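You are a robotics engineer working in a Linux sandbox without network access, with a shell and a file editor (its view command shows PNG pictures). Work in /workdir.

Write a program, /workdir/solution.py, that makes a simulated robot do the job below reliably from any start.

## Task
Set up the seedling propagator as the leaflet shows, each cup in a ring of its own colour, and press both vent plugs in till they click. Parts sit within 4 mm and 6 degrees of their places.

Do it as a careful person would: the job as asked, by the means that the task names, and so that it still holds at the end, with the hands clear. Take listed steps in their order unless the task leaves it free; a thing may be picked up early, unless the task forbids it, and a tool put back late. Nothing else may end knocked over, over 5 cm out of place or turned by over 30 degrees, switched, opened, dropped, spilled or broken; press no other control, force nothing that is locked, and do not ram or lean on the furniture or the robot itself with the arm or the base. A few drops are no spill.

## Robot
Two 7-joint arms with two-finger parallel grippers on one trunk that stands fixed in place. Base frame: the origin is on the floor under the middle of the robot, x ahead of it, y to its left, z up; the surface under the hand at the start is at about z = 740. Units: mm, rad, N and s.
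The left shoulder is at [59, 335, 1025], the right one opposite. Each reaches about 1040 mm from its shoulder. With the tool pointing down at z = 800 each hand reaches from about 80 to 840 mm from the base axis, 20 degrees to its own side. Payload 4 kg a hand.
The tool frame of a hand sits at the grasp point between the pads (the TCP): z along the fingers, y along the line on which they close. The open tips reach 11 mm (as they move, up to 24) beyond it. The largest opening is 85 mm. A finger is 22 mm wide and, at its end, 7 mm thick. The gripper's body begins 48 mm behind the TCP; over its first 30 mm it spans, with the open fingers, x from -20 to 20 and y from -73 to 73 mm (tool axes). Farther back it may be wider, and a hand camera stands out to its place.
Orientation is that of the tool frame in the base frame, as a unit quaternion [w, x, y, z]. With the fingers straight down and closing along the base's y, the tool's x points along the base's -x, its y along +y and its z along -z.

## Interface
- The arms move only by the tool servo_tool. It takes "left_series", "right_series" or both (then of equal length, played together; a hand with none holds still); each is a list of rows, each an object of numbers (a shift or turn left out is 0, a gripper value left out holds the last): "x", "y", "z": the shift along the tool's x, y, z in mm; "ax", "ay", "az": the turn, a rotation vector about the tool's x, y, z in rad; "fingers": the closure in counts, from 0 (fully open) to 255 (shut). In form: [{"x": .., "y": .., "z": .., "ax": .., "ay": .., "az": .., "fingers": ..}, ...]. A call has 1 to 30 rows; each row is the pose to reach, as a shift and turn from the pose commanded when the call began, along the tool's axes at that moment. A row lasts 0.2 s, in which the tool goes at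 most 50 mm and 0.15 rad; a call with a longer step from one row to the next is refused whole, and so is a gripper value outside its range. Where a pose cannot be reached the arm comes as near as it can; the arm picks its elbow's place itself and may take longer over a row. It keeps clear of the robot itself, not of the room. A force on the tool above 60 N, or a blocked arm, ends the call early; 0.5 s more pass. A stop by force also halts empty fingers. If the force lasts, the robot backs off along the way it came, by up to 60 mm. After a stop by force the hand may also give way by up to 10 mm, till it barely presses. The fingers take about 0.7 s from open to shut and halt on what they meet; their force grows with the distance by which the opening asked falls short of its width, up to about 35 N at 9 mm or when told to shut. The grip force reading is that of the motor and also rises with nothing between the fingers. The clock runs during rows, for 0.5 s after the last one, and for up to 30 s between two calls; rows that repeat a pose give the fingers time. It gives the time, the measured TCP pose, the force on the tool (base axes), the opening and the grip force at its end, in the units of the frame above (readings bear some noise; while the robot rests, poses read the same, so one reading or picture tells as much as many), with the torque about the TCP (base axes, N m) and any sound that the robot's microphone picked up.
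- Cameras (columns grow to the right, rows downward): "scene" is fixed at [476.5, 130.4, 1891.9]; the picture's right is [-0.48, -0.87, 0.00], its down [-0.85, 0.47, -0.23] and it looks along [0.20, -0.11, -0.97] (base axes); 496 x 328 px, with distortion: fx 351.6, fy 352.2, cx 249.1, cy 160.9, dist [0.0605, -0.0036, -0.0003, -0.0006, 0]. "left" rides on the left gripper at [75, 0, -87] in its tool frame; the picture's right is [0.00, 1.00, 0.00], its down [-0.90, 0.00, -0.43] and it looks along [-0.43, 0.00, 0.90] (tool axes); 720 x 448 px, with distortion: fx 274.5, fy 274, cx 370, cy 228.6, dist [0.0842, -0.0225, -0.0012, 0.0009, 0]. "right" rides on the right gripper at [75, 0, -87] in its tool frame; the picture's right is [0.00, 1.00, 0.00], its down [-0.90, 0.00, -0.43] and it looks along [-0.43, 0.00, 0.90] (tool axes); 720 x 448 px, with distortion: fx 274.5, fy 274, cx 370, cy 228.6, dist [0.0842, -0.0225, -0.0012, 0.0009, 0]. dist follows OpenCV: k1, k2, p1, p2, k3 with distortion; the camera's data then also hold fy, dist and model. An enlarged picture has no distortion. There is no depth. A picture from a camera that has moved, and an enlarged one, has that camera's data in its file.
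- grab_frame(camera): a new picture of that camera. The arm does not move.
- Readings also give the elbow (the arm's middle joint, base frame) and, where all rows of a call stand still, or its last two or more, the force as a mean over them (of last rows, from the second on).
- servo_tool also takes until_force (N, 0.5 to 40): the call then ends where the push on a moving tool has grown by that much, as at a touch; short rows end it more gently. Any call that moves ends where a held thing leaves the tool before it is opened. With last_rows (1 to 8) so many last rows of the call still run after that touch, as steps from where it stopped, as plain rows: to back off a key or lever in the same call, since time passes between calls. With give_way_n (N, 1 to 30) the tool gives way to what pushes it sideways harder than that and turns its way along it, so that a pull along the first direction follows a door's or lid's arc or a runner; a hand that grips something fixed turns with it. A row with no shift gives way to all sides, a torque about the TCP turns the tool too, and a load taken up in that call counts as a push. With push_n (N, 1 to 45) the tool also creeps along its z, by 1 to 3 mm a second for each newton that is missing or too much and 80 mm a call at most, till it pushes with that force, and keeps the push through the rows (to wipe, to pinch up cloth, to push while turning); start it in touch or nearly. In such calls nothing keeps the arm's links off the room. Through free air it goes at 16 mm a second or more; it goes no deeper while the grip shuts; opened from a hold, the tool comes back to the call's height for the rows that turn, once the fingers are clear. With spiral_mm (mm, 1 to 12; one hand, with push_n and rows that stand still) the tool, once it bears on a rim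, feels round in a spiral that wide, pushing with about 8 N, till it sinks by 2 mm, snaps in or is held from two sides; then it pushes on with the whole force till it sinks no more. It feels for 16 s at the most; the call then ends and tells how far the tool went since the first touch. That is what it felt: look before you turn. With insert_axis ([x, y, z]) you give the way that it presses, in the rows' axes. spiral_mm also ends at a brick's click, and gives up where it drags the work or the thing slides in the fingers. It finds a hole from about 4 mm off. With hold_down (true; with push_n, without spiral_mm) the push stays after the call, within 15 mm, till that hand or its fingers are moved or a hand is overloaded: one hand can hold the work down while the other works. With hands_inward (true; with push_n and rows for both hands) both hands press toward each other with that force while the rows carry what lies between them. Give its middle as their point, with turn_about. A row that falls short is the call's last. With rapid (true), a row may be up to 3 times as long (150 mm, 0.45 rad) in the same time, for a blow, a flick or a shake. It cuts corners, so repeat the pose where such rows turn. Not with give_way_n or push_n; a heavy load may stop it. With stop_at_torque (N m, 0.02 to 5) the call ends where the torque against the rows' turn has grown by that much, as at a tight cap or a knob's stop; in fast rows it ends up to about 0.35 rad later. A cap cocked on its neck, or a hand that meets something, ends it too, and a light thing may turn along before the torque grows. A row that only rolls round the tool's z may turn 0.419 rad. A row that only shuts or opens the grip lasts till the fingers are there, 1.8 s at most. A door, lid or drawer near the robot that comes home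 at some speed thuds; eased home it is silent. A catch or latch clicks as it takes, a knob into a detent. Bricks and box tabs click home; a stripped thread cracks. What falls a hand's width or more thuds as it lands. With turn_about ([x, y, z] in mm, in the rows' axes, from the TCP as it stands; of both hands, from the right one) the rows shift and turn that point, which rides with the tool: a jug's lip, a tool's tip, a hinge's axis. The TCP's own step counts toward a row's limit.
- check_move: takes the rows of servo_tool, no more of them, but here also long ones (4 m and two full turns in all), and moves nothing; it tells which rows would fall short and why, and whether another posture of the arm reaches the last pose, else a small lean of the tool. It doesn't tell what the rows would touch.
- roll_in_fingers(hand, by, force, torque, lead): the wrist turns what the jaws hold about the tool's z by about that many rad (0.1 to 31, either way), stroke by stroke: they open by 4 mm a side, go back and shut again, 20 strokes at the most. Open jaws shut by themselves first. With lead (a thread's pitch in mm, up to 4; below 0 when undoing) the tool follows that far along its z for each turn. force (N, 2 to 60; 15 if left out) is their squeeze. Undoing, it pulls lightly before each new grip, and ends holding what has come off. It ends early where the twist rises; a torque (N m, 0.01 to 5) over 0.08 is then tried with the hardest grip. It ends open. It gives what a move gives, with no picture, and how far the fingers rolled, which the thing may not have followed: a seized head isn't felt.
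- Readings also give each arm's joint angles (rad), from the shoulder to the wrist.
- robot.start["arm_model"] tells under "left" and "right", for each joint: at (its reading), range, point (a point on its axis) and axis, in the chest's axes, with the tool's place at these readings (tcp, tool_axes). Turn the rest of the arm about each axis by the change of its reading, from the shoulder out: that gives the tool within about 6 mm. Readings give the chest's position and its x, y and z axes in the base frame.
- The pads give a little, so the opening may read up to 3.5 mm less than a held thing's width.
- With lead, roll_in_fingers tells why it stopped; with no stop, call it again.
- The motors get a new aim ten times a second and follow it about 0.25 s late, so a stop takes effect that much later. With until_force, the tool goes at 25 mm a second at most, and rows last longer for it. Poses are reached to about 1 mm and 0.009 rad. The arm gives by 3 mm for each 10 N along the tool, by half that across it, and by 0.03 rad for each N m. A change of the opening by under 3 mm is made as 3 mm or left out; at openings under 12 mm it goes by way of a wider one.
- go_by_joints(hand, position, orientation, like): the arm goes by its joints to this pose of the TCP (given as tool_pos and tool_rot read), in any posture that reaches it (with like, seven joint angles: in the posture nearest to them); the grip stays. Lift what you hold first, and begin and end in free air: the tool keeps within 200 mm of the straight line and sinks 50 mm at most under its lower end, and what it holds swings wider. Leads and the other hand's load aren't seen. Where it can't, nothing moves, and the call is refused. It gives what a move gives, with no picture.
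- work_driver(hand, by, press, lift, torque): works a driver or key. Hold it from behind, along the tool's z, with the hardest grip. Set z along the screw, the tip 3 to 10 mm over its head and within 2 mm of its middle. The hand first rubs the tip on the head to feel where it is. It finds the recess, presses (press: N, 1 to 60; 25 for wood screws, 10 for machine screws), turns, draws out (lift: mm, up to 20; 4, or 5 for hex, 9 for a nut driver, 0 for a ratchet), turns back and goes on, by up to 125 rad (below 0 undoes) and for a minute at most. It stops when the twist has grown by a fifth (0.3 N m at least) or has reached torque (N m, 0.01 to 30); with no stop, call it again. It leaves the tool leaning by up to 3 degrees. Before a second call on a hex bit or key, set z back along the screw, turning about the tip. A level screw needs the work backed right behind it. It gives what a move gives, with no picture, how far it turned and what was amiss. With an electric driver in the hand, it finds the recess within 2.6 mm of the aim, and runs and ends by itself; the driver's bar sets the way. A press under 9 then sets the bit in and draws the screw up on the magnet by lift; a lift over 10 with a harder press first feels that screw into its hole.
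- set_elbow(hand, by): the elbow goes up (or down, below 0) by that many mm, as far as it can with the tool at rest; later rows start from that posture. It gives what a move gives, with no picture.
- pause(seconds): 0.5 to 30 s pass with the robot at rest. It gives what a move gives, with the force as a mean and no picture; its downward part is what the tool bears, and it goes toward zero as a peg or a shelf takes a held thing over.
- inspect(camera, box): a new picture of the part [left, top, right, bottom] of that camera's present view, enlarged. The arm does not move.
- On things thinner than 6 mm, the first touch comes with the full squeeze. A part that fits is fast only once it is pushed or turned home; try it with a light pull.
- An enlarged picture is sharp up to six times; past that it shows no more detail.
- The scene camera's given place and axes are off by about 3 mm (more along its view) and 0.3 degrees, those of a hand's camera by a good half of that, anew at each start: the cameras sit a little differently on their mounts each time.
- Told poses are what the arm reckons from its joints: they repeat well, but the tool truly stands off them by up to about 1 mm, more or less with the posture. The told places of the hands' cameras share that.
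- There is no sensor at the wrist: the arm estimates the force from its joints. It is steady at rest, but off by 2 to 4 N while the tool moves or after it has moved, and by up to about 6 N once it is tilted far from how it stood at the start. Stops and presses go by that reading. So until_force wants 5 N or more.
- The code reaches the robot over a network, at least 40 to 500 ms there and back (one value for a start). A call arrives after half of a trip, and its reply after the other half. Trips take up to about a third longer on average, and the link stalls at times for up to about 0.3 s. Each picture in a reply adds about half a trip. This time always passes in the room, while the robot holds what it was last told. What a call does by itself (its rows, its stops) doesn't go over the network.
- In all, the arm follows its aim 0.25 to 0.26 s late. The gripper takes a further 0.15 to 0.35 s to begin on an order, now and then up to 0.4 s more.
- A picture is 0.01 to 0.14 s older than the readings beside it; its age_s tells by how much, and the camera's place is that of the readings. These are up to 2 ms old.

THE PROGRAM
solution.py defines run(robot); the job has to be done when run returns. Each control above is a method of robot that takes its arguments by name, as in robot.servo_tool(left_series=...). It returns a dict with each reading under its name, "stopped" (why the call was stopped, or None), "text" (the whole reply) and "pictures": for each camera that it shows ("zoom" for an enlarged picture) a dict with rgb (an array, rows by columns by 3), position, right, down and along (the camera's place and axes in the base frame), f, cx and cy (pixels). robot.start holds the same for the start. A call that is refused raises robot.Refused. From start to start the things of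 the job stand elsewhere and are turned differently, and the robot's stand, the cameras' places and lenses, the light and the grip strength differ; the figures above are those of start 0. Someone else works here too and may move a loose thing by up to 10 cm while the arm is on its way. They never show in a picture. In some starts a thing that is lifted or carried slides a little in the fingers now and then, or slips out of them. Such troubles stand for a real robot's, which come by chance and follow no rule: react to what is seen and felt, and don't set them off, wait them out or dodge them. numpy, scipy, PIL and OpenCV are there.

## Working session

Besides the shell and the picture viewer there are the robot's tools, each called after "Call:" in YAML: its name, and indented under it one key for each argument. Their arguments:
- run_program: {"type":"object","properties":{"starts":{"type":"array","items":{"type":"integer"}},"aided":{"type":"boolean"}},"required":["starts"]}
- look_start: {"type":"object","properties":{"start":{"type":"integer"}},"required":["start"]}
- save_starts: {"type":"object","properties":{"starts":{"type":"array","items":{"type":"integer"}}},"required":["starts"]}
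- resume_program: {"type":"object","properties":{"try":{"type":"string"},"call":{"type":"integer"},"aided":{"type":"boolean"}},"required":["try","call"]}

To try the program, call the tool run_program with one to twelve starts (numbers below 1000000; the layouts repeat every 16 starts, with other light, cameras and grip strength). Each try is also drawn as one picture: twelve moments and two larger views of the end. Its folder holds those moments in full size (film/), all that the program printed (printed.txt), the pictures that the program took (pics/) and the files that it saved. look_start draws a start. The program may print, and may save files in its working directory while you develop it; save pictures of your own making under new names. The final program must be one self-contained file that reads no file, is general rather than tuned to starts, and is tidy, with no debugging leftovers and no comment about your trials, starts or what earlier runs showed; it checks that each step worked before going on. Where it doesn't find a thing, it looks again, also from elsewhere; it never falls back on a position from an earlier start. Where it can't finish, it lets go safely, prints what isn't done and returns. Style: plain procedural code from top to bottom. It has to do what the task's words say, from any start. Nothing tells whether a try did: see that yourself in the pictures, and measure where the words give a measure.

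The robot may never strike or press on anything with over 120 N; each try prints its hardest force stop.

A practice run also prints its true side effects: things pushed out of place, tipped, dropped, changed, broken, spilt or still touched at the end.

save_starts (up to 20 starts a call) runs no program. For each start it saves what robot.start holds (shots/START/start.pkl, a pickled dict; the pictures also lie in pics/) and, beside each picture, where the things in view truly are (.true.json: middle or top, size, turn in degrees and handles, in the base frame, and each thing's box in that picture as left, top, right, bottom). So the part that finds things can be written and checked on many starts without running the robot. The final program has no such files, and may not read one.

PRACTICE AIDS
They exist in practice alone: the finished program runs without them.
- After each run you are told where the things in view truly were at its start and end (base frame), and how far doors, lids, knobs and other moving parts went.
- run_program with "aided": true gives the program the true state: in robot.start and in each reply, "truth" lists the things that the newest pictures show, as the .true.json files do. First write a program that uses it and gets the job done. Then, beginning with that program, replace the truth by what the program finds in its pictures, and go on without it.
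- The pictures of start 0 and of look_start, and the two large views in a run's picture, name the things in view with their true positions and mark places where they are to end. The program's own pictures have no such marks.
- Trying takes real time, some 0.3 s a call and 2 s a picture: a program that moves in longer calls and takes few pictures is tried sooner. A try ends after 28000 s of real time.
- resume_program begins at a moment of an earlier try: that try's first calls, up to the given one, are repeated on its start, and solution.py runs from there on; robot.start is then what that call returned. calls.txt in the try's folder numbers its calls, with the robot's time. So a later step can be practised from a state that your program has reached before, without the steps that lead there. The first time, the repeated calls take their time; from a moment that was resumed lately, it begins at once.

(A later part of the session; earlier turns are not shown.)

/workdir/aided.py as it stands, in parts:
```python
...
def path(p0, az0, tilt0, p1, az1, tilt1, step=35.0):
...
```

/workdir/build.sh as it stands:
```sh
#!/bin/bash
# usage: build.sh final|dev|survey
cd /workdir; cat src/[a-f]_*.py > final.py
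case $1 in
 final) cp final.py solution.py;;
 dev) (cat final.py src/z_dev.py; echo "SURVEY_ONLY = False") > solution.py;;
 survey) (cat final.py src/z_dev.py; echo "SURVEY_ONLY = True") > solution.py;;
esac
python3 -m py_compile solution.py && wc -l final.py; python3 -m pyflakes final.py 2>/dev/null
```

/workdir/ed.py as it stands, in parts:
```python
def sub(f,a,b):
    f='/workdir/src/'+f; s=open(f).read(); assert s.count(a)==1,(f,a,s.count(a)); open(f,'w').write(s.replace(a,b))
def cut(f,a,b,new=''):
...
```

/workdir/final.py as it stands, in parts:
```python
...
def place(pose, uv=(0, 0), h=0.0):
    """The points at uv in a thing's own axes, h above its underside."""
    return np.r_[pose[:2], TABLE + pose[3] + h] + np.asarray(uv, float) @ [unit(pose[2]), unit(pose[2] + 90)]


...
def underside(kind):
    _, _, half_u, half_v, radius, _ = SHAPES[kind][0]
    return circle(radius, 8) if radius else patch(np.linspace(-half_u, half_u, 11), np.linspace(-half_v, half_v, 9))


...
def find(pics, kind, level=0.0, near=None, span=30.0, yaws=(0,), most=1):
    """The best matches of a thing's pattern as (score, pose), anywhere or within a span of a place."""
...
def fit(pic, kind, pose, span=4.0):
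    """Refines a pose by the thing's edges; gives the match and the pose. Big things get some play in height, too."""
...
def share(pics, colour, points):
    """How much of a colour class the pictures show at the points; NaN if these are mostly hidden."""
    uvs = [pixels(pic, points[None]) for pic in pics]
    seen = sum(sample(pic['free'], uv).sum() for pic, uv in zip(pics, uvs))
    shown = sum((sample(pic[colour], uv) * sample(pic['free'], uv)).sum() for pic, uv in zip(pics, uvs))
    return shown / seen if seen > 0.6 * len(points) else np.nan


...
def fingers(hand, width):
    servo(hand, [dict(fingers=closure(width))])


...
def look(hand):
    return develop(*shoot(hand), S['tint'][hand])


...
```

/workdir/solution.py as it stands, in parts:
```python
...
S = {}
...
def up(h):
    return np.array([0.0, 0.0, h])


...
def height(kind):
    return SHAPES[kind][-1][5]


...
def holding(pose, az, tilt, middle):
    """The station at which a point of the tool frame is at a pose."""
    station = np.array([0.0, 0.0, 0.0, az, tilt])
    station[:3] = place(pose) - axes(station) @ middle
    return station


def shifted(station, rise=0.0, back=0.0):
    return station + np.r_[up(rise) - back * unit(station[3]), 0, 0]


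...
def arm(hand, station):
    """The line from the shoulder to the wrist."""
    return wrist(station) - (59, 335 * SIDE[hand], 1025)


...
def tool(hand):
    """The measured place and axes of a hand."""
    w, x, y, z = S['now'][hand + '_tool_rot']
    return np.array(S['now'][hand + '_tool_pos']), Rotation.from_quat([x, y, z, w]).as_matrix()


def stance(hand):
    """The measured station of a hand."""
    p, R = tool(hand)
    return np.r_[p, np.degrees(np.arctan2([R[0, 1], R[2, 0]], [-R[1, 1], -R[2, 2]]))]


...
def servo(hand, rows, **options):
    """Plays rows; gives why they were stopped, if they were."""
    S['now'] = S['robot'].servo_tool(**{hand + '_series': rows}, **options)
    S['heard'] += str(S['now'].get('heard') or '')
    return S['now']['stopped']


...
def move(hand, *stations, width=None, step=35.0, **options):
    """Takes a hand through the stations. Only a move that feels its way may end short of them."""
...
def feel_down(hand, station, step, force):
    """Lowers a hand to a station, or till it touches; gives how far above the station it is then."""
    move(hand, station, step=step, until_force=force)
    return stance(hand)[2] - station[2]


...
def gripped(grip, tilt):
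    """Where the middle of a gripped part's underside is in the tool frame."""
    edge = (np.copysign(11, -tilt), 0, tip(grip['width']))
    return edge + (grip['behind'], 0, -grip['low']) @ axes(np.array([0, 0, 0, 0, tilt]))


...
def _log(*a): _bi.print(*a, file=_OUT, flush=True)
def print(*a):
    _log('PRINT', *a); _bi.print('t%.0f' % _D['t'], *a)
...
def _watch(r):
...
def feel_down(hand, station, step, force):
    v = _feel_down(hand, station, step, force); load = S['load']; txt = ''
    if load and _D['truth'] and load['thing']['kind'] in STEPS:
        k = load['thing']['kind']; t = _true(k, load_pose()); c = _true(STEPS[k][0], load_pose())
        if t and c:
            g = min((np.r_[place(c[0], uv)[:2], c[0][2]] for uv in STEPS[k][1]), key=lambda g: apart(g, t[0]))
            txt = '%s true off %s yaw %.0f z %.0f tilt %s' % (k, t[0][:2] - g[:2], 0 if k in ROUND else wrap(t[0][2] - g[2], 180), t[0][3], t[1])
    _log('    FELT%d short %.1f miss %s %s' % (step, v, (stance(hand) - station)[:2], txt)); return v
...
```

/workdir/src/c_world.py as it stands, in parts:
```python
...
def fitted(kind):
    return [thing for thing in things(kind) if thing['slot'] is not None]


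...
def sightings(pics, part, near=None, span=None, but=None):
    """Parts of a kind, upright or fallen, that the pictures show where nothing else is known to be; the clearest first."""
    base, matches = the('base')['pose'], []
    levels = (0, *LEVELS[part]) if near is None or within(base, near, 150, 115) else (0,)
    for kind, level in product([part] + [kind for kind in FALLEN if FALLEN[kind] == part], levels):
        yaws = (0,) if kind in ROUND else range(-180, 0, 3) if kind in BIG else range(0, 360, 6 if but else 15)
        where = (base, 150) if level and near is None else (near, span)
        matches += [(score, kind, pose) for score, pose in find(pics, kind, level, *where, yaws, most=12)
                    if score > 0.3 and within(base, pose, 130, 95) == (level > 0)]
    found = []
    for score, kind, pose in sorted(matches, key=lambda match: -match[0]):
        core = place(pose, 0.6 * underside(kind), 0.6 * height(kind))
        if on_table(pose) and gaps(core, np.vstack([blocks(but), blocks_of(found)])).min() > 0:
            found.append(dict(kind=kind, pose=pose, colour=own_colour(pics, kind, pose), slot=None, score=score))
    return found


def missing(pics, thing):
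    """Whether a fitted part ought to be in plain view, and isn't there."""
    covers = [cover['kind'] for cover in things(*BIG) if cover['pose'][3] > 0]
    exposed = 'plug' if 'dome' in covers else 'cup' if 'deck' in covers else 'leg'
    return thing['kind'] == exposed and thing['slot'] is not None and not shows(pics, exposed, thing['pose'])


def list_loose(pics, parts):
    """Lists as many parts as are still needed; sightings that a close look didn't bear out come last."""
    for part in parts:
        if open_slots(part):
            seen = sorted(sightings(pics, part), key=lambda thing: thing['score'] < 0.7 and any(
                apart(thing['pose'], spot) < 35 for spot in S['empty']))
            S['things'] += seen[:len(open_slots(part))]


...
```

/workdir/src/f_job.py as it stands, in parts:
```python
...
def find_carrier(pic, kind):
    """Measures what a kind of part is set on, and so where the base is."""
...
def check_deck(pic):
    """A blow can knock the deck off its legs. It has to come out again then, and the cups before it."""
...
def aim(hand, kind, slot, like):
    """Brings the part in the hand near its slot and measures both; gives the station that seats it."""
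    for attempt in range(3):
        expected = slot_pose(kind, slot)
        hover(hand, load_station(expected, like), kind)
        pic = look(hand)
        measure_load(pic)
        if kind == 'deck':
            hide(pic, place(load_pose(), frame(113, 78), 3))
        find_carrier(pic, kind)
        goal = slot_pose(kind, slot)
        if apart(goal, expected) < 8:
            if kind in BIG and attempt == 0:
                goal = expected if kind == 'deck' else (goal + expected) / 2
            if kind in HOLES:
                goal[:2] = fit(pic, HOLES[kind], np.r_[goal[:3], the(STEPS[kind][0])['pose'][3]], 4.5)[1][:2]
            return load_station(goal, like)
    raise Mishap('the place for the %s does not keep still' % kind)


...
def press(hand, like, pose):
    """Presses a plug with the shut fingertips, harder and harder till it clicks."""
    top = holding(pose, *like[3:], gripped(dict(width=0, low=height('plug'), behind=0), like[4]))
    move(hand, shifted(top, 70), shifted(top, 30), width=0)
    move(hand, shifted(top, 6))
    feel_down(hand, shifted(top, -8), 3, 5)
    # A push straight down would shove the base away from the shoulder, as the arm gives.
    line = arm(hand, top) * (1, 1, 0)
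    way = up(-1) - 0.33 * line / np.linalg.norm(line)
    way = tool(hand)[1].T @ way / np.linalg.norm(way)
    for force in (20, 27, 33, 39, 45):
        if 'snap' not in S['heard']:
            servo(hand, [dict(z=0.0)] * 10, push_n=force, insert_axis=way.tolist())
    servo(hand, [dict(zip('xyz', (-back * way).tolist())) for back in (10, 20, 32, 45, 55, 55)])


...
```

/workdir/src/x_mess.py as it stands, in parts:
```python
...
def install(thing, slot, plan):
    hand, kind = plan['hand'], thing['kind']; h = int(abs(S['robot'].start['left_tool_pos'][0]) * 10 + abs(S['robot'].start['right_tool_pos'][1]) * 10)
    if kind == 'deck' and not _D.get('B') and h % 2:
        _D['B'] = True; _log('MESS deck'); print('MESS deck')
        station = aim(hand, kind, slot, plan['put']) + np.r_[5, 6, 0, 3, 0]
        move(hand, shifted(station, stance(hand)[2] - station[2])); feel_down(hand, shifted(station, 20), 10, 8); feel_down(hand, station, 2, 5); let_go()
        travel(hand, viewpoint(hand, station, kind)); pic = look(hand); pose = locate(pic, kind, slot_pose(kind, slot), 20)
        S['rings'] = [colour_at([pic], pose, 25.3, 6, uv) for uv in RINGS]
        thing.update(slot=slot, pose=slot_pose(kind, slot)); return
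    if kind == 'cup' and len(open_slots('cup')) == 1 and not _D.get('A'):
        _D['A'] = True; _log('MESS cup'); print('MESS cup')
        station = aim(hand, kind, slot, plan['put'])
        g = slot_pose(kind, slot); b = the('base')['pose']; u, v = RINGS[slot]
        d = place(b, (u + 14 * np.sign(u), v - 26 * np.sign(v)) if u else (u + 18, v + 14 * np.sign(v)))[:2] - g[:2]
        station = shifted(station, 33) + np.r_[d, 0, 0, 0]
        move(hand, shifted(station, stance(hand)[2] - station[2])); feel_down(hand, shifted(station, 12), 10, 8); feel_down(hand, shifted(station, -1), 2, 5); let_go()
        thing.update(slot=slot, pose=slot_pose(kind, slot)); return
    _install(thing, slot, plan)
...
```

Call:
resume_program:
  try: "037_start1001"
  call: 346
  aided: true

```text
start 1001: the program ran to its end; ended at 758 s after 46 calls; force stops 0; side effects: none; picture: runs/038_start1001/film.png
truly, at the start (base frame, mm): deck leg middle [671.0, 174.0, 762.0], turned 106.0 degrees; deck leg middle [679.0, 300.0, 762.0], turned 83.0 degrees; deck leg middle [632.0, 215.0, 762.0], turned -4.0 degrees; deck leg middle [582.0, 97.0, 762.0], turned -132.0 degrees; cup deck middle [872.0, -285.0, 756.0], turned -102.0 degrees; red seedling cup middle [716.0, -384.0, 782.0], turned -55.0 degrees; white seedling cup middle [651.0, 87.0, 782.0], turned -62.0 degrees; yellow seedling cup middle [608.0, -384.0, 782.0], turned 7.0 degrees; yellow seedling cup middle [715.0, -263.0, 782.0], turned -38.0 degrees; white seedling cup middle [615.0, -245.0, 782.0], turned -89.0 degrees; red seedling cup middle [641.0, -50.0, 782.0], turned -178.0 degrees; clear dome middle [835.0, 325.0, 805.0], turned 75.0 degrees; vent plug middle [604.0, 12.0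, 749.0], turned -16.0 degrees; vent plug middle [674.0, -166.0, 749.0], turned 166.0 degrees
truly, at the end (base frame, mm): deck leg middle [886.0, -93.0, 766.0], turned 74.0 degrees; deck leg middle [759.0, 105.0, 766.0], turned 88.0 degrees; deck leg middle [885.0, 105.0, 766.0], turned 1.0 degrees; deck leg middle [759.0, -93.0, 766.0], turned -117.0 degrees; cup deck middle [823.0, 7.0, 794.0], turned -90.0 degrees; white seedling cup middle [782.0, 7.0, 791.0], turned -64.0 degrees; yellow seedling cup middle [865.0, -58.0, 791.0], turned 49.0 degrees; yellow seedling cup middle [781.0, 73.0, 791.0], turned -32.0 degrees; white seedling cup middle [866.0, 7.0, 791.0], turned -87.0 degrees; red seedling cup middle [865.0, 72.0, 791.0], turned 166.0 degrees; clear dome middle [825.0, 7.0, 823.0], turned 90.0 degrees; vent plug middle [824.0, 82.0, 874.0], turned -6.0 degrees; vent plug middle [825.0, -68.0, 874.0], turned 170.0 degrees
t654 [[823.0, -69.0, 874.0], [822.0, 81.0, 874.0]]
t672 r 35 0.33 reach 649  |  F 26 r4 tcp r-2.2 z-0.9 t2.9 pl r0.0 | B F 4 r-2 tcp r-2.7 z-0.5 t4.0 pl r0.0 | B F 3 r-2 tcp r-3.7 z-1.2 t8.2 pl r0.9 end [1. 0. 0.]
t687 r 25 0.33 reach 707  |  F 26 r5 tcp r-1.7 z-0.6 t2.7 pl r0.0 | B F 3 r-2 tcp r-3.1 z-0.1 t3.7 pl r-0.9 | B F 3 r-3 tcp r-3.5 z-0.3 t7.6 pl r0.0 end [0. 0. 0.]
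t702 r 25 0.2 reach 707  |  F 27 r-3 tcp r-0.9 z-0.6 t2.0 pl r0.0 | B F 4 r-1 tcp r-1.1 z-0.2 t2.8 pl r0.0 | B F 5 r-4 tcp r-1.2 z-0.2 t5.8 pl r0.9 end [1. 0. 0.]
t702 right 20 too far 737
t702 right 20 too far 737
t702 right 20 too far 737
t702 right 15 too far 766
t724 l 35 0.33 reach 645  |  F 25 r6 tcp r-1.7 z-0.6 t3.0 pl r0.0 | B F 3 r-0 tcp r-2.4 z-0.2 t4.1 pl r-0.3 | B F 5 r0 tcp r-3.8 z-0.9 t8.2 pl r-0.3 end [0. 1. 0.]
t739 l 25 0.33 reach 702  |  F 25 r7 tcp r-2.6 z-0.6 t2.5 pl r0.0 | B F 3 r1 tcp r-3.4 z-0.3 t3.1 pl r-0.9 | B F 4 r2 tcp r-5.1 z-0.3 t6.9 pl r-0.9 end [0. 0. 0.]
t754 l 25 0.2 reach 702  |  F 26 r1 tcp r-0.8 z-0.7 t2.3 pl r0.0 | B F 3 r0 tcp r-0.9 z-0.2 t2.9 pl r0.0 | B F 3 r0 tcp r-1.0 z-0.3 t5.7 pl r0.9 end [1. 0. 0.]
t754 left 20 too far 732
t754 left 20 too far 732
t754 left 20 too far 732
t754 left 15 too far 761
t758 calls 45 elbow-wall 1000000000 lens {} cpu 1
```

```bash
cd /workdir; cat > src/x_press.py <<'EOF'

def _pl(): return sorted((t for t in _D['truth'] if t['name'].endswith('plug')), key=lambda t: -t['centre'][2])
def _run(robot):
    S.update(robot=robot, now=robot.start, things=[], tint={}, lens={}, load=None, heard='', wary=False, tried=[], empty=[], surveys=0)
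    S['now'] = robot.pause(seconds=0.5)
    _watch(robot._r.grab_frame(camera='scene'))
    print([t['centre'] for t in _pl()])
    hand, k, tilt, lean = 'left', 0, 35, 0.2
    t = _pl()[k]; pose = np.array([t['centre'][0], t['centre'][1], 0, 125.0])
    az = stance(hand)[3]
    top = holding(pose, az, tilt, gripped(dict(width=0, low=height('plug'), behind=0), tilt))
    move(hand, shifted(top, 60, 20), shifted(top, 30), width=0)
    move(hand, shifted(top, 6))
    feel_down(hand, shifted(top, -8), 3, 5)
    line = arm(hand, top) * (1, 1, 0); out = line / np.linalg.norm(line)
    way = up(-1) - lean * out
    way = tool(hand)[1].T @ way / np.linalg.norm(way)
    s0 = stance(hand)
    for i in range(16):
        st = servo(hand, [dict(zip('xyz', (3 * way).tolist()))] * 4)
        F = np.array(S['now'][hand + '_ft_force']); d = stance(hand) - s0
        print(i, (st or '')[:40], 'F %.0f r%.0f tcp r%.1f z%.1f t%.1f' % (F[2], F @ out, d[:3] @ out, d[2], d[4]), np.array(_pl()[k]['centre']) - t['centre'], S['heard'])
        if st or 'snap' in S['heard'] or F[2] > 52: break
    servo(hand, [dict(zip('xyz', (-back * way).tolist())) for back in (10, 20, 32, 45, 55, 55)])
EOF
./build.sh dev; cat src/x_press.py >> solution.py; sed -n 342,346p runs/036_start159/calls.txt
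```

```text
1287 final.py
342 639.7 s servo_tool
343 641.3 s servo_tool
344 641.4 s grab_frame
345 643.3 s servo_tool
346 644.3 s servo_tool
```

Call:
resume_program:
  try: "036_start159"
  call: 344
  aided: true

```text
start 159: the program ran to its end; ended at 666 s after 18 calls; force stops 0; side effects: none; picture: runs/039_start159/film.png
truly, at the start (base frame, mm): deck leg middle [661.0, 330.0, 762.0], turned 168.0 degrees; deck leg middle [624.0, 85.0, 762.0], turned 66.0 degrees; deck leg middle [646.0, 137.0, 762.0], turned 72.0 degrees; deck leg middle [541.0, 123.0, 762.0], turned 127.0 degrees; cup deck middle [829.0, -325.0, 756.0], turned -88.0 degrees; red seedling cup middle [534.0, -345.0, 782.0], turned -56.0 degrees; white seedling cup middle [626.0, -491.0, 782.0], turned -141.0 degrees; yellow seedling cup middle [671.0, -410.0, 782.0], turned 50.0 degrees; yellow seedling cup middle [610.0, -39.0, 782.0], turned 56.0 degrees; white seedling cup middle [655.0, -245.0, 782.0], turned -103.0 degrees; red seedling cup middle [599.0, -150.0, 782.0], turned -117.0 degrees; clear dome middle [817.0, 305.0, 805.0], turned -90.0 degrees; vent plug middle [539.0, 255.0, 749.0], turned 79.0 degrees; vent plug middle [597.0, -216.0, 749.0], turned -2.0 degrees; propagator base middle [773.0, -45.0, 755.0], turned -90.0 degrees
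truly, at the end (base frame, mm): deck leg middle [711.0, 54.0, 766.0], turned 177.0 degrees; deck leg middle [711.0, -144.0, 766.0], turned 28.0 degrees; deck leg middle [838.0, 54.0, 766.0], turned 52.0 degrees; deck leg middle [837.0, -144.0, 766.0], turned 78.0 degrees; cup deck middle [775.0, -45.0, 794.0], turned -90.0 degrees; red seedling cup middle [734.0, -111.0, 791.0], turned 24.0 degrees; white seedling cup middle [734.0, -45.0, 791.0], turned -105.0 degrees; yellow seedling cup middle [817.0, -111.0, 791.0], turned 132.0 degrees; yellow seedling cup middle [734.0, 21.0, 791.0], turned 44.0 degrees; white seedling cup middle [818.0, -45.0, 791.0], turned -110.0 degrees; red seedling cup middle [817.0, 20.0, 791.0], turned -150.0 degrees; clear dome middle [776.0, -45.0, 823.0], turned -90.0 degrees; vent plug middle [777.0, 30.0, 875.0], turned 66.0 degrees; vent plug middle [597.0, -216.0, 749.0], turned -2.0 degrees; propagator base middle [774.0, -45.0, 755.0], turned -90.0 degrees; leaflet middle [1053.0, 27.0, 873.0], turned -95.0 degrees
t642 [[776.0, 30.0, 875.0], [597.0, -216.0, 749.0]]
t649 0  F 6 r3 tcp r-0.8 z-0.2 t0.4 [0. 0. 0.] 
t650 1  F 8 r2 tcp r-0.9 z-0.3 t0.5 [0. 0. 0.] 
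t652 2  F 11 r1 tcp r-0.7 z-0.4 t0.8 [0. 0. 0.] 
t653 3  F 14 r0 tcp r-0.4 z-0.5 t0.9 [0. 0. 0.] 
t654 4  F 16 r1 tcp r-0.5 z-0.6 t1.1 [0. 0. 0.] 
t656 5  F 19 r0 tcp r-0.4 z-0.7 t1.2 [0. 0. 0.] 
t657 6  F 22 r-0 tcp r-0.7 z-0.8 t1.5 [0. 0. 0.] 
t659 7  F 23 r1 tcp r-0.8 z-0.9 t1.7 [0. 0. 0.] 
t660 8  F 26 r1 tcp r-0.9 z-1.0 t2.0 [0. 0. 0.] 
t661 9  F 29 r-1 tcp r-0.8 z-1.1 t2.1 [ 0.  0. -1.] 
t663 10  F 31 r-2 tcp r-0.8 z-1.2 t2.4 [ 1.  0. -1.] 
t665 11 stopped in row 4 (left hand): the arm wa F 5 r-0 tcp r-0.9 z-0.4 t2.8 [1. 0. 0.] 
t666 calls 17 elbow-wall 1000000000 lens {} cpu 1
```

```bash
cd /workdir; python3 - <<'EOF'
s=open('src/x_press.py').read()
a=s.index("    for i in range(16):"); b=s.index("        F = np.array")
s=s[:a]+"""    for i in (20, 28, 33, 36, 39, 42, 45):
        s1 = stance(hand); st = servo(hand, [dict(z=0.0)] * (10 if i < 30 else 25), push_n=i, insert_axis=(tool(hand)[1].T @ (up(-1) - lean * out) / np.hypot(1, lean)).tolist())
        _log(S['now']['text'])
"""+s[b:]
s=s.replace("if st or 'snap' in S['heard'] or F[2] > 52: break","if 'snap' in S['heard']: break")
open('src/x_press.py','w').write(s)
EOF
./build.sh dev; cat src/x_press.py >> solution.py
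```

```text
1287 final.py
```

Call:
resume_program:
  try: "036_start159"
  call: 344
  aided: true

```text
start 159: the program ran to its end; ended at 667 s after 10 calls; force stops 0; side effects: none; picture: runs/040_start159/film.png
truly, at the start (base frame, mm): deck leg middle [661.0, 330.0, 762.0], turned 168.0 degrees; deck leg middle [624.0, 85.0, 762.0], turned 66.0 degrees; deck leg middle [646.0, 137.0, 762.0], turned 72.0 degrees; deck leg middle [541.0, 123.0, 762.0], turned 127.0 degrees; cup deck middle [829.0, -325.0, 756.0], turned -88.0 degrees; red seedling cup middle [534.0, -345.0, 782.0], turned -56.0 degrees; white seedling cup middle [626.0, -491.0, 782.0], turned -141.0 degrees; yellow seedling cup middle [671.0, -410.0, 782.0], turned 50.0 degrees; yellow seedling cup middle [610.0, -39.0, 782.0], turned 56.0 degrees; white seedling cup middle [655.0, -245.0, 782.0], turned -103.0 degrees; red seedling cup middle [599.0, -150.0, 782.0], turned -117.0 degrees; clear dome middle [817.0, 305.0, 805.0], turned -90.0 degrees; vent plug middle [539.0, 255.0, 749.0], turned 79.0 degrees; vent plug middle [597.0, -216.0, 749.0], turned -2.0 degrees; propagator base middle [773.0, -45.0, 755.0], turned -90.0 degrees
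truly, at the end (base frame, mm): deck leg middle [712.0, 54.0, 766.0], turned 177.0 degrees; deck leg middle [712.0, -144.0, 766.0], turned 28.0 degrees; deck leg middle [838.0, 54.0, 766.0], turned 52.0 degrees; deck leg middle [838.0, -144.0, 766.0], turned 78.0 degrees; cup deck middle [776.0, -45.0, 794.0], turned -90.0 degrees; red seedling cup middle [734.0, -111.0, 791.0], turned 24.0 degrees; white seedling cup middle [734.0, -45.0, 791.0], turned -105.0 degrees; yellow seedling cup middle [818.0, -112.0, 791.0], turned 132.0 degrees; yellow seedling cup middle [734.0, 21.0, 791.0], turned 44.0 degrees; white seedling cup middle [818.0, -45.0, 791.0], turned -111.0 degrees; red seedling cup middle [818.0, 20.0, 791.0], turned -150.0 degrees; clear dome middle [777.0, -45.0, 823.0], turned -90.0 degrees; vent plug middle [777.0, 30.0, 874.0], turned 67.0 degrees; vent plug middle [597.0, -216.0, 749.0], turned -2.0 degrees; propagator base middle [775.0, -45.0, 755.0], turned -90.0 degrees; leaflet middle [1053.0, 27.0, 873.0], turned -95.0 degrees
t642 [[776.0, 30.0, 875.0], [597.0, -216.0, 749.0]]
t650 20  F 20 r-1 tcp r0.1 z-0.7 t1.5 [0. 0. 0.] 
t653 28  F 29 r-1 tcp r0.0 z-0.9 t1.9 [ 1.  0. -1.] 
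t659 33 stopped in row 25 (left hand): the arm w F 4 r1 tcp r1.2 z-0.3 t2.6 [1. 0. 0.] 
t665 36 stopped in row 25 (left hand): the arm w F 5 r-2 tcp r0.2 z-1.9 t5.5 [ 1.  0. -1.] snap
t667 calls 9 elbow-wall 1000000000 lens {} cpu 0
```

```bash
cd /workdir; cp -r src src_bak_040; python3 - <<'EOF'
import sys; sys.path.insert(0,'/workdir/src'); sys.path.insert(0,'/workdir')
from ed import *
import inspect; print(inspect.getsource(sub))
sub('f_job.py', """    way = up(-1) - 0.33 * line / np.linalg.norm(line)
    way = tool(hand)[1].T @ way / np.linalg.norm(way)
    for force in (20, 27, 33, 39, 45):
        if 'snap' not in S['heard']:
            servo(hand, [dict(z=0.0)] * 10, push_n=force, insert_axis=way.tolist())
    servo(hand, [dict(zip('xyz', (-back * way).tolist())) for back in (10, 20, 32, 45, 55, 55)])
""", """    way = up(-0.96) - 0.28 * line / np.linalg.norm(line)
    for force in (20, 28, 36, 45):
        if 'snap' not in S['heard']:
            servo(hand, [dict(z=0.0)] * (force // 2), push_n=force, insert_axis=(way @ tool(hand)[1]).tolist())
    servo(hand, [dict(zip('xyz', (-back * way @ tool(hand)[1]).tolist())) for back in (10, 20, 32, 45, 55, 55)])
""")
sub('f_job.py', """    pic = look(hand)
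    find_carrier(pic, kind)
    if kind == 'dome':
        check_deck(pic)
    before = 'cup' if kind == 'dome' else 'leg'
    for thing in fitted(before):
        pose = thing['pose']
        if missing([pic], thing) or before == 'cup' and find([pic], 'cup', pose[3], pose, 5)[0][0] < 0.5:
            thing['slot'] = None
""", """    if kind == 'deck':
        # Open fingers hide the near legs.
        fingers(hand, 20)
    pic = look(hand)
    find_carrier(pic, kind)
    if kind == 'dome':
        check_deck(pic)
    before = 'cup' if kind == 'dome' else 'leg'
    for thing in fitted(before):
        if missing([pic], thing) or upset(pic, thing):
            thing['slot'] = None
""")
sub('c_world.py', """def list_loose(pics, parts):""", """def upset(pic, thing):
    \"\"\"Whether a picture has a good view of a leg or cup, and doesn't show it upright in its place.\"\"\"
    kind, pose = thing['kind'], thing['pose']
    if np.isnan(share([pic], 'free', place(pose, underside(kind), height(kind) / 2))):
        return False
    return find([pic], kind, pose[3], pose, 5)[0][0] < 0.5 if kind == 'cup' else fit(pic, kind, pose, 3.0)[0] < 0.45


def list_loose(pics, parts):""")
sub('c_world.py', """    found = []
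    for score, kind, pose in sorted(matches, key=lambda match: -match[0]):
""", """    # One picture hardly tells how high a part stands, so the height that it is known to have counts in its favour.
    matches.sort(key=lambda match: -match[0] - 0.2 * (but is not None and match[2][3] == but['pose'][3]))
    found = []
    for score, kind, pose in matches:
""")
EOF
./build.sh dev; cat src/x_mess.py
```

```text
def sub(f,a,b):
    f='/workdir/src/'+f; s=open(f).read(); assert s.count(a)==1,(f,a,s.count(a)); open(f,'w').write(s.replace(a,b))

1298 final.py
_install = install
def install(thing, slot, plan):
    hand, kind = plan['hand'], thing['kind']; h = int(abs(S['robot'].start['left_tool_pos'][0]) * 10 + abs(S['robot'].start['right_tool_pos'][1]) * 10)
    if kind == 'deck' and not _D.get('B') and h % 2:
        _D['B'] = True; _log('MESS deck'); print('MESS deck')
        station = aim(hand, kind, slot, plan['put']) + np.r_[5, 6, 0, 3, 0]
        move(hand, shifted(station, stance(hand)[2] - station[2])); feel_down(hand, shifted(station, 20), 10, 8); feel_down(hand, station, 2, 5); let_go()
        travel(hand, viewpoint(hand, station, kind)); pic = look(hand); pose = locate(pic, kind, slot_pose(kind, slot), 20)
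        S['rings'] = [colour_at([pic], pose, 25.3, 6, uv) for uv in RINGS]
        thing.update(slot=slot, pose=slot_pose(kind, slot)); return
    if kind == 'cup' and len(open_slots('cup')) == 1 and not _D.get('A'):
        _D['A'] = True; _log('MESS cup'); print('MESS cup')
        station = aim(hand, kind, slot, plan['put'])
        g = slot_pose(kind, slot); b = the('base')['pose']; u, v = RINGS[slot]
        d = place(b, (u + 14 * np.sign(u), v - 26 * np.sign(v)) if u else (u + 18, v + 14 * np.sign(v)))[:2] - g[:2]
        station = shifted(station, 33) + np.r_[d, 0, 0, 0]
        move(hand, shifted(station, stance(hand)[2] - station[2])); feel_down(hand, shifted(station, 12), 10, 8); feel_down(hand, shifted(station, -1), 2, 5); let_go()
        thing.update(slot=slot, pose=slot_pose(kind, slot)); return
    _install(thing, slot, plan)
_seat_dome = seat_dome
def seat_dome(hand, station):
    if not _D.get('C'):
        _D['C'] = True; h = int(abs(S['robot'].start['left_tool_pos'][1]) * 10); off = 3 * unit(45 * (h % 8)); print('MESS dome', off)
        station = station + np.r_[off, 0, 0]
    _seat_dome(hand, station)
```

Call:
run_program:
  starts: [306,307,308,309,310,311,312,313]
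  aided: true

```text
start 306: the program ran to its end; ended at 582 s after 322 calls; force stops 0; side effects: none; picture: runs/041_start306/film.png
truly, at the start (base frame, mm): deck leg middle [642.0, 162.0, 762.0], turned 152.0 degrees; deck leg middle [596.0, 456.0, 762.0], turned 114.0 degrees; deck leg middle [624.0, 279.0, 762.0], turned 155.0 degrees; deck leg middle [595.0, 112.0, 762.0], turned -45.0 degrees; cup deck middle [913.0, -286.0, 756.0], turned -113.0 degrees; red seedling cup middle [713.0, -363.0, 782.0], turned -168.0 degrees; white seedling cup middle [630.0, -413.0, 782.0], turned -12.0 degrees; yellow seedling cup middle [563.0, -160.0, 782.0], turned 131.0 degrees; yellow seedling cup middle [581.0, -272.0, 782.0], turned -172.0 degrees; white seedling cup middle [630.0, -41.0, 782.0], turned -164.0 degrees; red seedling cup middle [722.0, -203.0, 782.0], turned 122.0 degrees; clear dome middle [764.0, 322.0, 805.0], turned -91.0 degrees; vent plug middle [538.0, 236.0, 749.0], turned 80.0 degrees; vent plug middle [569.0, -21.0, 749.0], turned 16.0 degrees
truly, at the end (base frame, mm): deck leg middle [835.0, -93.0, 766.0], turned 124.0 degrees; deck leg middle [709.0, 105.0, 766.0], turned 113.0 degrees; deck leg middle [835.0, 105.0, 766.0], turned 158.0 degrees; deck leg middle [709.0, -93.0, 766.0], turned -36.0 degrees; cup deck middle [772.0, 7.0, 794.0], turned -90.0 degrees; red seedling cup middle [730.0, -59.0, 791.0], turned -116.0 degrees; white seedling cup middle [814.0, 7.0, 791.0], turned -6.0 degrees; yellow seedling cup middle [729.0, 72.0, 791.0], turned 122.0 degrees; yellow seedling cup middle [813.0, -60.0, 791.0], turned -109.0 degrees; white seedling cup middle [729.0, 7.0, 791.0], turned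 -164.0 degrees; red seedling cup middle [812.0, 73.0, 791.0], turned 97.0 degrees; clear dome middle [774.0, 8.0, 823.0], turned -90.0 degrees; vent plug middle [773.0, 83.0, 874.0], turned 71.0 degrees; vent plug middle [774.0, -67.0, 874.0], turned 6.0 degrees
t582 The propagator is set up.
t582 calls 322 elbow-wall 68 lens {'l': 1.007, 'r': 1.007} cpu 71

start 307: the program ran to its end; ended at 610 s after 308 calls; force stops 0; side effects: none; picture: runs/041_start307/film.png
truly, at the start (base frame, mm): deck leg middle [634.0, 153.0, 762.0], turned -123.0 degrees; deck leg middle [602.0, 363.0, 762.0], turned 19.0 degrees; deck leg middle [647.0, 340.0, 762.0], turned 30.0 degrees; deck leg middle [503.0, 172.0, 762.0], turned -98.0 degrees; cup deck middle [871.0, -390.0, 756.0], turned 46.0 degrees; red seedling cup middle [572.0, -3.0, 782.0], turned -105.0 degrees; white seedling cup middle [563.0, -257.0, 782.0], turned 75.0 degrees; yellow seedling cup middle [619.0, -374.0, 782.0], turned -63.0 degrees; yellow seedling cup middle [736.0, -201.0, 782.0], turned 159.0 degrees; white seedling cup middle [633.0, -82.0, 782.0], turned 90.0 degrees; red seedling cup middle [652.0, -193.0, 782.0], turned -27.0 degrees; clear dome middle [790.0, 328.0, 805.0], turned -87.0 degrees; vent plug middle [565.0, 122.0, 749.0], turned -17.0 degrees; vent plug middle [576.0, -125.0, 749.0], turned -119.0 degrees; propagator base middle [773.0, 5.0, 755.0], turned -90.0 degrees
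truly, at the end (base frame, mm): deck leg middle [835.0, -93.0, 766.0], turned -154.0 degrees; deck leg middle [708.0, 105.0, 766.0], turned 28.0 degrees; deck leg middle [834.0, 105.0, 766.0], turned 45.0 degrees; deck leg middle [708.0, -93.0, 766.0], turned -45.0 degrees; cup deck middle [772.0, 7.0, 794.0], turned 90.0 degrees; red seedling cup middle [814.0, 72.0, 791.0], turned -143.0 degrees; white seedling cup middle [814.0, 7.0, 791.0], turned 69.0 degrees; yellow seedling cup middle [814.0, -60.0, 791.0], turned 10.0 degrees; yellow seedling cup middle [731.0, 73.0, 791.0], turned 136.0 degrees; white seedling cup middle [730.0, 7.0, 791.0], turned 94.0 degrees; red seedling cup middle [729.0, -59.0, 791.0], turned 12.0 degrees; clear dome middle [771.0, 7.0, 823.0], turned -90.0 degrees; vent plug middle [772.0, 82.0, 874.0], turned -14.0 degrees; vent plug middle [771.0, -68.0, 874.0], turned -121.0 degrees
t610 The propagator is set up.
t610 calls 308 elbow-wall 141 lens {'l': 1.006, 'r': 1.0} cpu 71

start 308: the program ran to its end; ended at 818 s after 433 calls; force stops 0; side effects: none; picture: runs/041_start308/film.png
truly, at the start (base frame, mm): deck leg middle [573.0, -174.0, 762.0], turned 50.0 degrees; deck leg middle [727.0, 70.0, 762.0], turned -167.0 degrees; deck leg middle [664.0, -51.0, 762.0], turned -14.0 degrees; deck leg middle [607.0, 45.0, 762.0], turned -58.0 degrees; cup deck middle [849.0, -394.0, 756.0], turned 89.0 degrees; red seedling cup middle [683.0, -503.0, 782.0], turned -66.0 degrees; white seedling cup middle [706.0, -412.0, 782.0], turned -111.0 degrees; yellow seedling cup middle [647.0, -129.0, 782.0], turned 114.0 degrees; yellow seedling cup middle [671.0, -207.0, 782.0], turned -68.0 degrees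; white seedling cup middle [670.0, -321.0, 782.0], turned 88.0 degrees; red seedling cup middle [609.0, -399.0, 782.0], turned 11.0 degrees; clear dome middle [804.0, 270.0, 805.0], turned -68.0 degrees; vent plug middle [611.0, -269.0, 749.0], turned -26.0 degrees; vent plug middle [628.0, 184.0, 749.0], turned -158.0 degrees
truly, at the end (base frame, mm): deck leg middle [760.0, -198.0, 766.0], turned 24.0 degrees; deck leg middle [759.0, 0.0, 766.0], turned -118.0 degrees; deck leg middle [885.0, 0.0, 766.0], turned -39.0 degrees; cup deck middle [823.0, -99.0, 794.0], turned 91.0 degrees; red seedling cup middle [781.0, -165.0, 791.0], turned 0.0 degrees; white seedling cup middle [781.0, -99.0, 791.0], turned -87.0 degrees; yellow seedling cup middle [780.0, -33.0, 791.0], turned 101.0 degrees; yellow seedling cup middle [866.0, -165.0, 791.0], turned -59.0 degrees; white seedling cup middle [865.0, -97.0, 791.0], turned 73.0 degrees; red seedling cup middle [865.0, -31.0, 791.0], turned 6.0 degrees; clear dome middle [822.0, -99.0, 823.0], turned -90.0 degrees; vent plug middle [822.0, -174.0, 874.0], turned -21.0 degrees; vent plug middle [822.0, -24.0, 874.0], turned -168.0 degrees
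t282 Looking again, as something is in the way at the deck
t634 Looking again, as the dome stays on the rim
t818 The propagator is set up.
t818 calls 433 elbow-wall 208 lens {'l': 0.997, 'r': 0.989} cpu 114

start 309: the program ran to its end; ended at 711 s after 329 calls; force stops 0; side effects: none; picture: runs/041_start309/film.png
truly, at the start (base frame, mm): deck leg middle [573.0, 32.0, 762.0], turned -1.0 degrees; deck leg middle [604.0, 313.0, 762.0], turned -76.0 degrees; deck leg middle [687.0, 441.0, 762.0], turned 138.0 degrees; deck leg middle [628.0, 239.0, 762.0], turned -123.0 degrees; cup deck middle [812.0, -338.0, 756.0], turned -86.0 degrees; red seedling cup middle [652.0, -226.0, 782.0], turned -88.0 degrees; white seedling cup middle [669.0, -303.0, 782.0], turned -144.0 degrees; yellow seedling cup middle [538.0, -261.0, 782.0], turned -127.0 degrees; yellow seedling cup middle [601.0, -458.0, 782.0], turned 156.0 degrees; white seedling cup middle [529.0, -362.0, 782.0], turned 27.0 degrees; red seedling cup middle [606.0, -83.0, 782.0], turned -125.0 degrees; clear dome middle [939.0, 301.0, 805.0], turned -172.0 degrees; vent plug middle [577.0, -181.0, 749.0], turned 75.0 degrees; vent plug middle [712.0, 142.0, 749.0], turned 143.0 degrees
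truly, at the end (base frame, mm): deck leg middle [836.0, -143.0, 766.0], turned -23.0 degrees; deck leg middle [836.0, 55.0, 766.0], turned -63.0 degrees; deck leg middle [711.0, 55.0, 766.0], turned 136.0 degrees; deck leg middle [710.0, -143.0, 766.0], turned -129.0 degrees; cup deck middle [773.0, -44.0, 794.0], turned -90.0 degrees; red seedling cup middle [731.0, -109.0, 791.0], turned -51.0 degrees; white seedling cup middle [731.0, -43.0, 791.0], turned -155.0 degrees; yellow seedling cup middle [731.0, 23.0, 791.0], turned -122.0 degrees; yellow seedling cup middle [815.0, -109.0, 791.0], turned -125.0 degrees; white seedling cup middle [816.0, -44.0, 791.0], turned 41.0 degrees; red seedling cup middle [815.0, 23.0, 791.0], turned -161.0 degrees; clear dome middle [775.0, -46.0, 823.0], turned 90.0 degrees; vent plug middle [774.0, -121.0, 874.0], turned 75.0 degrees; vent plug middle [775.0, 29.0, 874.0], turned 148.0 degrees
t710 The propagator is set up.
t710 calls 329 elbow-wall 166 lens {'l': 1.007, 'r': 1.0} cpu 77

start 310: the program ran to its end; ended at 683 s after 299 calls; force stops 0; side effects: none; picture: runs/041_start310/film.png
truly, at the start (base frame, mm): deck leg middle [715.0, 264.0, 762.0], turned -85.0 degrees; deck leg middle [685.0, 101.0, 762.0], turned -65.0 degrees; deck leg middle [731.0, 87.0, 762.0], turned -111.0 degrees; deck leg middle [537.0, 213.0, 762.0], turned 68.0 degrees; cup deck middle [917.0, -500.0, 756.0], turned -85.0 degrees; red seedling cup middle [717.0, -332.0, 782.0], turned 148.0 degrees; white seedling cup middle [592.0, -333.0, 782.0], turned 178.0 degrees; yellow seedling cup middle [676.0, -635.0, 782.0], turned -151.0 degrees; yellow seedling cup middle [607.0, -431.0, 782.0],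 turned 65.0 degrees; white seedling cup middle [604.0, -118.0, 782.0], turned 15.0 degrees; red seedling cup middle [723.0, -440.0, 782.0], turned -106.0 degrees; clear dome middle [908.0, 230.0, 805.0], turned -178.0 degrees; vent plug middle [636.0, -51.0, 749.0], turned 117.0 degrees; vent plug middle [647.0, -213.0, 749.0], turned -108.0 degrees
truly, at the end (base frame, mm): deck leg middle [709.0, -45.0, 766.0], turned -67.0 degrees; deck leg middle [708.0, -243.0, 766.0], turned -110.0 degrees; deck leg middle [835.0, -46.0, 766.0], turned 71.0 degrees; cup deck middle [771.0, -144.0, 794.0], turned -90.0 degrees; red seedling cup middle [813.0, -78.0, 791.0], turned 136.0 degrees; white seedling cup middle [813.0, -144.0, 791.0], turned -178.0 degrees; yellow seedling cup middle [813.0, -210.0, 791.0], turned -58.0 degrees; yellow seedling cup middle [728.0, -78.0, 791.0], turned 34.0 degrees; white seedling cup middle [728.0, -144.0, 791.0], turned 9.0 degrees; red seedling cup middle [730.0, -209.0, 791.0], turned -47.0 degrees; clear dome middle [771.0, -145.0, 823.0], turned 90.0 degrees; vent plug middle [772.0, -70.0, 874.0], turned 102.0 degrees; vent plug middle [771.0, -220.0, 874.0], turned -100.0 degrees
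t682 The propagator is set up.
t682 calls 299 elbow-wall 217 lens {'l': 1.001, 'r': 1.004} cpu 76

start 311: the program ran to its end; ended at 705 s after 333 calls; force stops 0; side effects: none; picture: runs/041_start311/film.png
truly, at the start (base frame, mm): deck leg middle [655.0, 290.0, 762.0], turned 28.0 degrees; deck leg middle [592.0, -39.0, 762.0], turned -129.0 degrees; deck leg middle [677.0, -2.0, 762.0], turned -81.0 degrees; deck leg middle [569.0, 153.0, 762.0], turned -140.0 degrees; cup deck middle [908.0, -483.0, 756.0], turned -163.0 degrees; red seedling cup middle [634.0, -153.0, 782.0], turned 150.0 degrees; white seedling cup middle [669.0, -251.0, 782.0], turned 43.0 degrees; yellow seedling cup middle [597.0, -476.0, 782.0], turned 117.0 degrees; yellow seedling cup middle [767.0, -292.0, 782.0], turned -1.0 degrees; white seedling cup middle [621.0, -353.0, 782.0], turned -61.0 degrees; red seedling cup middle [701.0, -388.0, 782.0], turned -132.0 degrees; clear dome middle [867.0, 274.0, 805.0], turned 15.0 degrees; vent plug middle [706.0, 74.0, 749.0], turned 66.0 degrees; vent plug middle [699.0, 122.0, 749.0], turned -1.0 degrees
truly, at the end (base frame, mm): deck leg middle [760.0, 2.0, 766.0], turned 38.0 degrees; deck leg middle [759.0, -196.0, 766.0], turned -154.0 degrees; deck leg middle [886.0, 2.0, 766.0], turned -141.0 degrees; cup deck middle [823.0, -97.0, 794.0], turned -90.0 degrees; red seedling cup middle [866.0, -31.0, 791.0], turned 145.0 degrees; white seedling cup middle [865.0, -96.0, 791.0], turned 41.0 degrees; yellow seedling cup middle [866.0, -163.0, 791.0], turned 171.0 degrees; yellow seedling cup middle [782.0, -30.0, 791.0], turned -23.0 degrees; white seedling cup middle [781.0, -96.0, 791.0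], turned -40.0 degrees; red seedling cup middle [780.0, -162.0, 791.0], turned -83.0 degrees; clear dome middle [823.0, -96.0, 823.0], turned -90.0 degrees; vent plug middle [822.0, -171.0, 874.0], turned 67.0 degrees; vent plug middle [823.0, -21.0, 874.0], turned 13.0 degrees
t705 The propagator is set up.
t705 calls 333 elbow-wall 143 lens {'l': 1.008, 'r': 1.011} cpu 85

start 312: the program ran to its end; ended at 622 s after 317 calls; force stops 0; side effects: none; picture: runs/041_start312/film.png
truly, at the start (base frame, mm): deck leg middle [627.0, -29.0, 762.0], turned 77.0 degrees; deck leg middle [609.0, 237.0, 762.0], turned 91.0 degrees; deck leg middle [546.0, 14.0, 762.0], turned 30.0 degrees; deck leg middle [652.0, 104.0, 762.0], turned 94.0 degrees; cup deck middle [824.0, -368.0, 756.0], turned -90.0 degrees; red seedling cup middle [661.0, -454.0, 782.0], turned 2.0 degrees; white seedling cup middle [550.0, -283.0, 782.0], turned -62.0 degrees; yellow seedling cup middle [669.0, -574.0, 782.0], turned 23.0 degrees; yellow seedling cup middle [618.0, -374.0, 782.0], turned -16.0 degrees; white seedling cup middle [589.0, -166.0, 782.0], turned 86.0 degrees; red seedling cup middle [683.0, -279.0, 782.0], turned 18.0 degrees; clear dome middle [888.0, 288.0, 805.0], turned -155.0 degrees; vent plug middle [586.0, 133.0, 749.0], turned -104.0 degrees; vent plug middle [549.0, -59.0, 749.0], turned -23.0 degrees; propagator base middle [773.0, -95.0, 755.0], turned -90.0 degrees
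truly, at the end (base frame, mm): deck leg middle [836.0, -194.0, 766.0], turned 63.0 degrees; deck leg middle [710.0, 4.0, 766.0], turned 105.0 degrees; deck leg middle [710.0, -193.0, 766.0], turned -14.0 degrees; deck leg middle [836.0, 4.0, 766.0], turned 110.0 degrees; cup deck middle [773.0, -94.0, 794.0], turned -90.0 degrees; red seedling cup middle [730.0, -160.0, 791.0], turned 56.0 degrees; white seedling cup middle [732.0, -94.0, 791.0], turned -48.0 degrees; yellow seedling cup middle [815.0, -161.0, 791.0], turned 114.0 degrees; yellow seedling cup middle [732.0, -28.0, 791.0], turned -49.0 degrees; white seedling cup middle [816.0, -94.0, 791.0], turned 77.0 degrees; red seedling cup middle [815.0, -30.0, 791.0], turned -4.0 degrees; clear dome middle [773.0, -95.0, 823.0], turned -90.0 degrees; vent plug middle [773.0, -20.0, 874.0], turned -109.0 degrees; vent plug middle [773.0, -170.0, 874.0], turned -38.0 degrees
t622 The propagator is set up.
t622 calls 317 elbow-wall 209 lens {'l': 1.001, 'r': 1.006} cpu 75

start 313: the program ran to its end; ended at 685 s after 335 calls; force stops 0; side effects: none; picture: runs/041_start313/film.png
truly, at the start (base frame, mm): deck leg middle [671.0, 174.0, 762.0], turned 106.0 degrees; deck leg middle [679.0, 300.0, 762.0], turned 83.0 degrees; deck leg middle [632.0, 215.0, 762.0], turned -4.0 degrees; deck leg middle [582.0, 97.0, 762.0], turned -132.0 degrees; cup deck middle [872.0, -285.0, 756.0], turned -102.0 degrees; red seedling cup middle [716.0, -384.0, 782.0], turned -55.0 degrees; white seedling cup middle [651.0, 87.0, 782.0], turned -62.0 degrees; yellow seedling cup middle [608.0, -384.0, 782.0], turned 7.0 degrees; yellow seedling cup middle [715.0, -263.0, 782.0], turned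 -38.0 degrees; white seedling cup middle [615.0, -245.0, 782.0], turned -89.0 degrees; red seedling cup middle [641.0, -50.0, 782.0], turned -178.0 degrees; clear dome middle [835.0, 325.0, 805.0], turned 75.0 degrees; vent plug middle [604.0, 12.0, 749.0], turned -16.0 degrees; vent plug middle [674.0, -166.0, 749.0], turned 166.0 degrees
truly, at the end (base frame, mm): deck leg middle [887.0, -93.0, 766.0], turned 75.0 degrees; deck leg middle [760.0, 105.0, 766.0], turned 87.0 degrees; deck leg middle [886.0, 105.0, 766.0], turned 0.0 degrees; deck leg middle [761.0, -93.0, 766.0], turned -120.0 degrees; cup deck middle [824.0, 7.0, 794.0], turned -90.0 degrees; red seedling cup middle [783.0, -60.0, 791.0], turned -2.0 degrees; white seedling cup middle [867.0, 7.0, 791.0], turned -52.0 degrees; yellow seedling cup middle [866.0, -59.0, 791.0], turned 59.0 degrees; yellow seedling cup middle [781.0, 73.0, 791.0], turned -36.0 degrees; white seedling cup middle [782.0, 6.0, 791.0], turned -74.0 degrees; red seedling cup middle [867.0, 73.0, 791.0], turned 168.0 degrees; clear dome middle [824.0, 7.0, 823.0], turned 90.0 degrees; vent plug middle [824.0, 82.0, 874.0], turned -6.0 degrees; vent plug middle [824.0, -68.0, 874.0], turned 170.0 degrees
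t296 Looking again, as the cup is not between the fingers
t685 The propagator is set up.
t685 calls 335 elbow-wall 130 lens {'l': 0.996, 'r': 0.997} cpu 90
```

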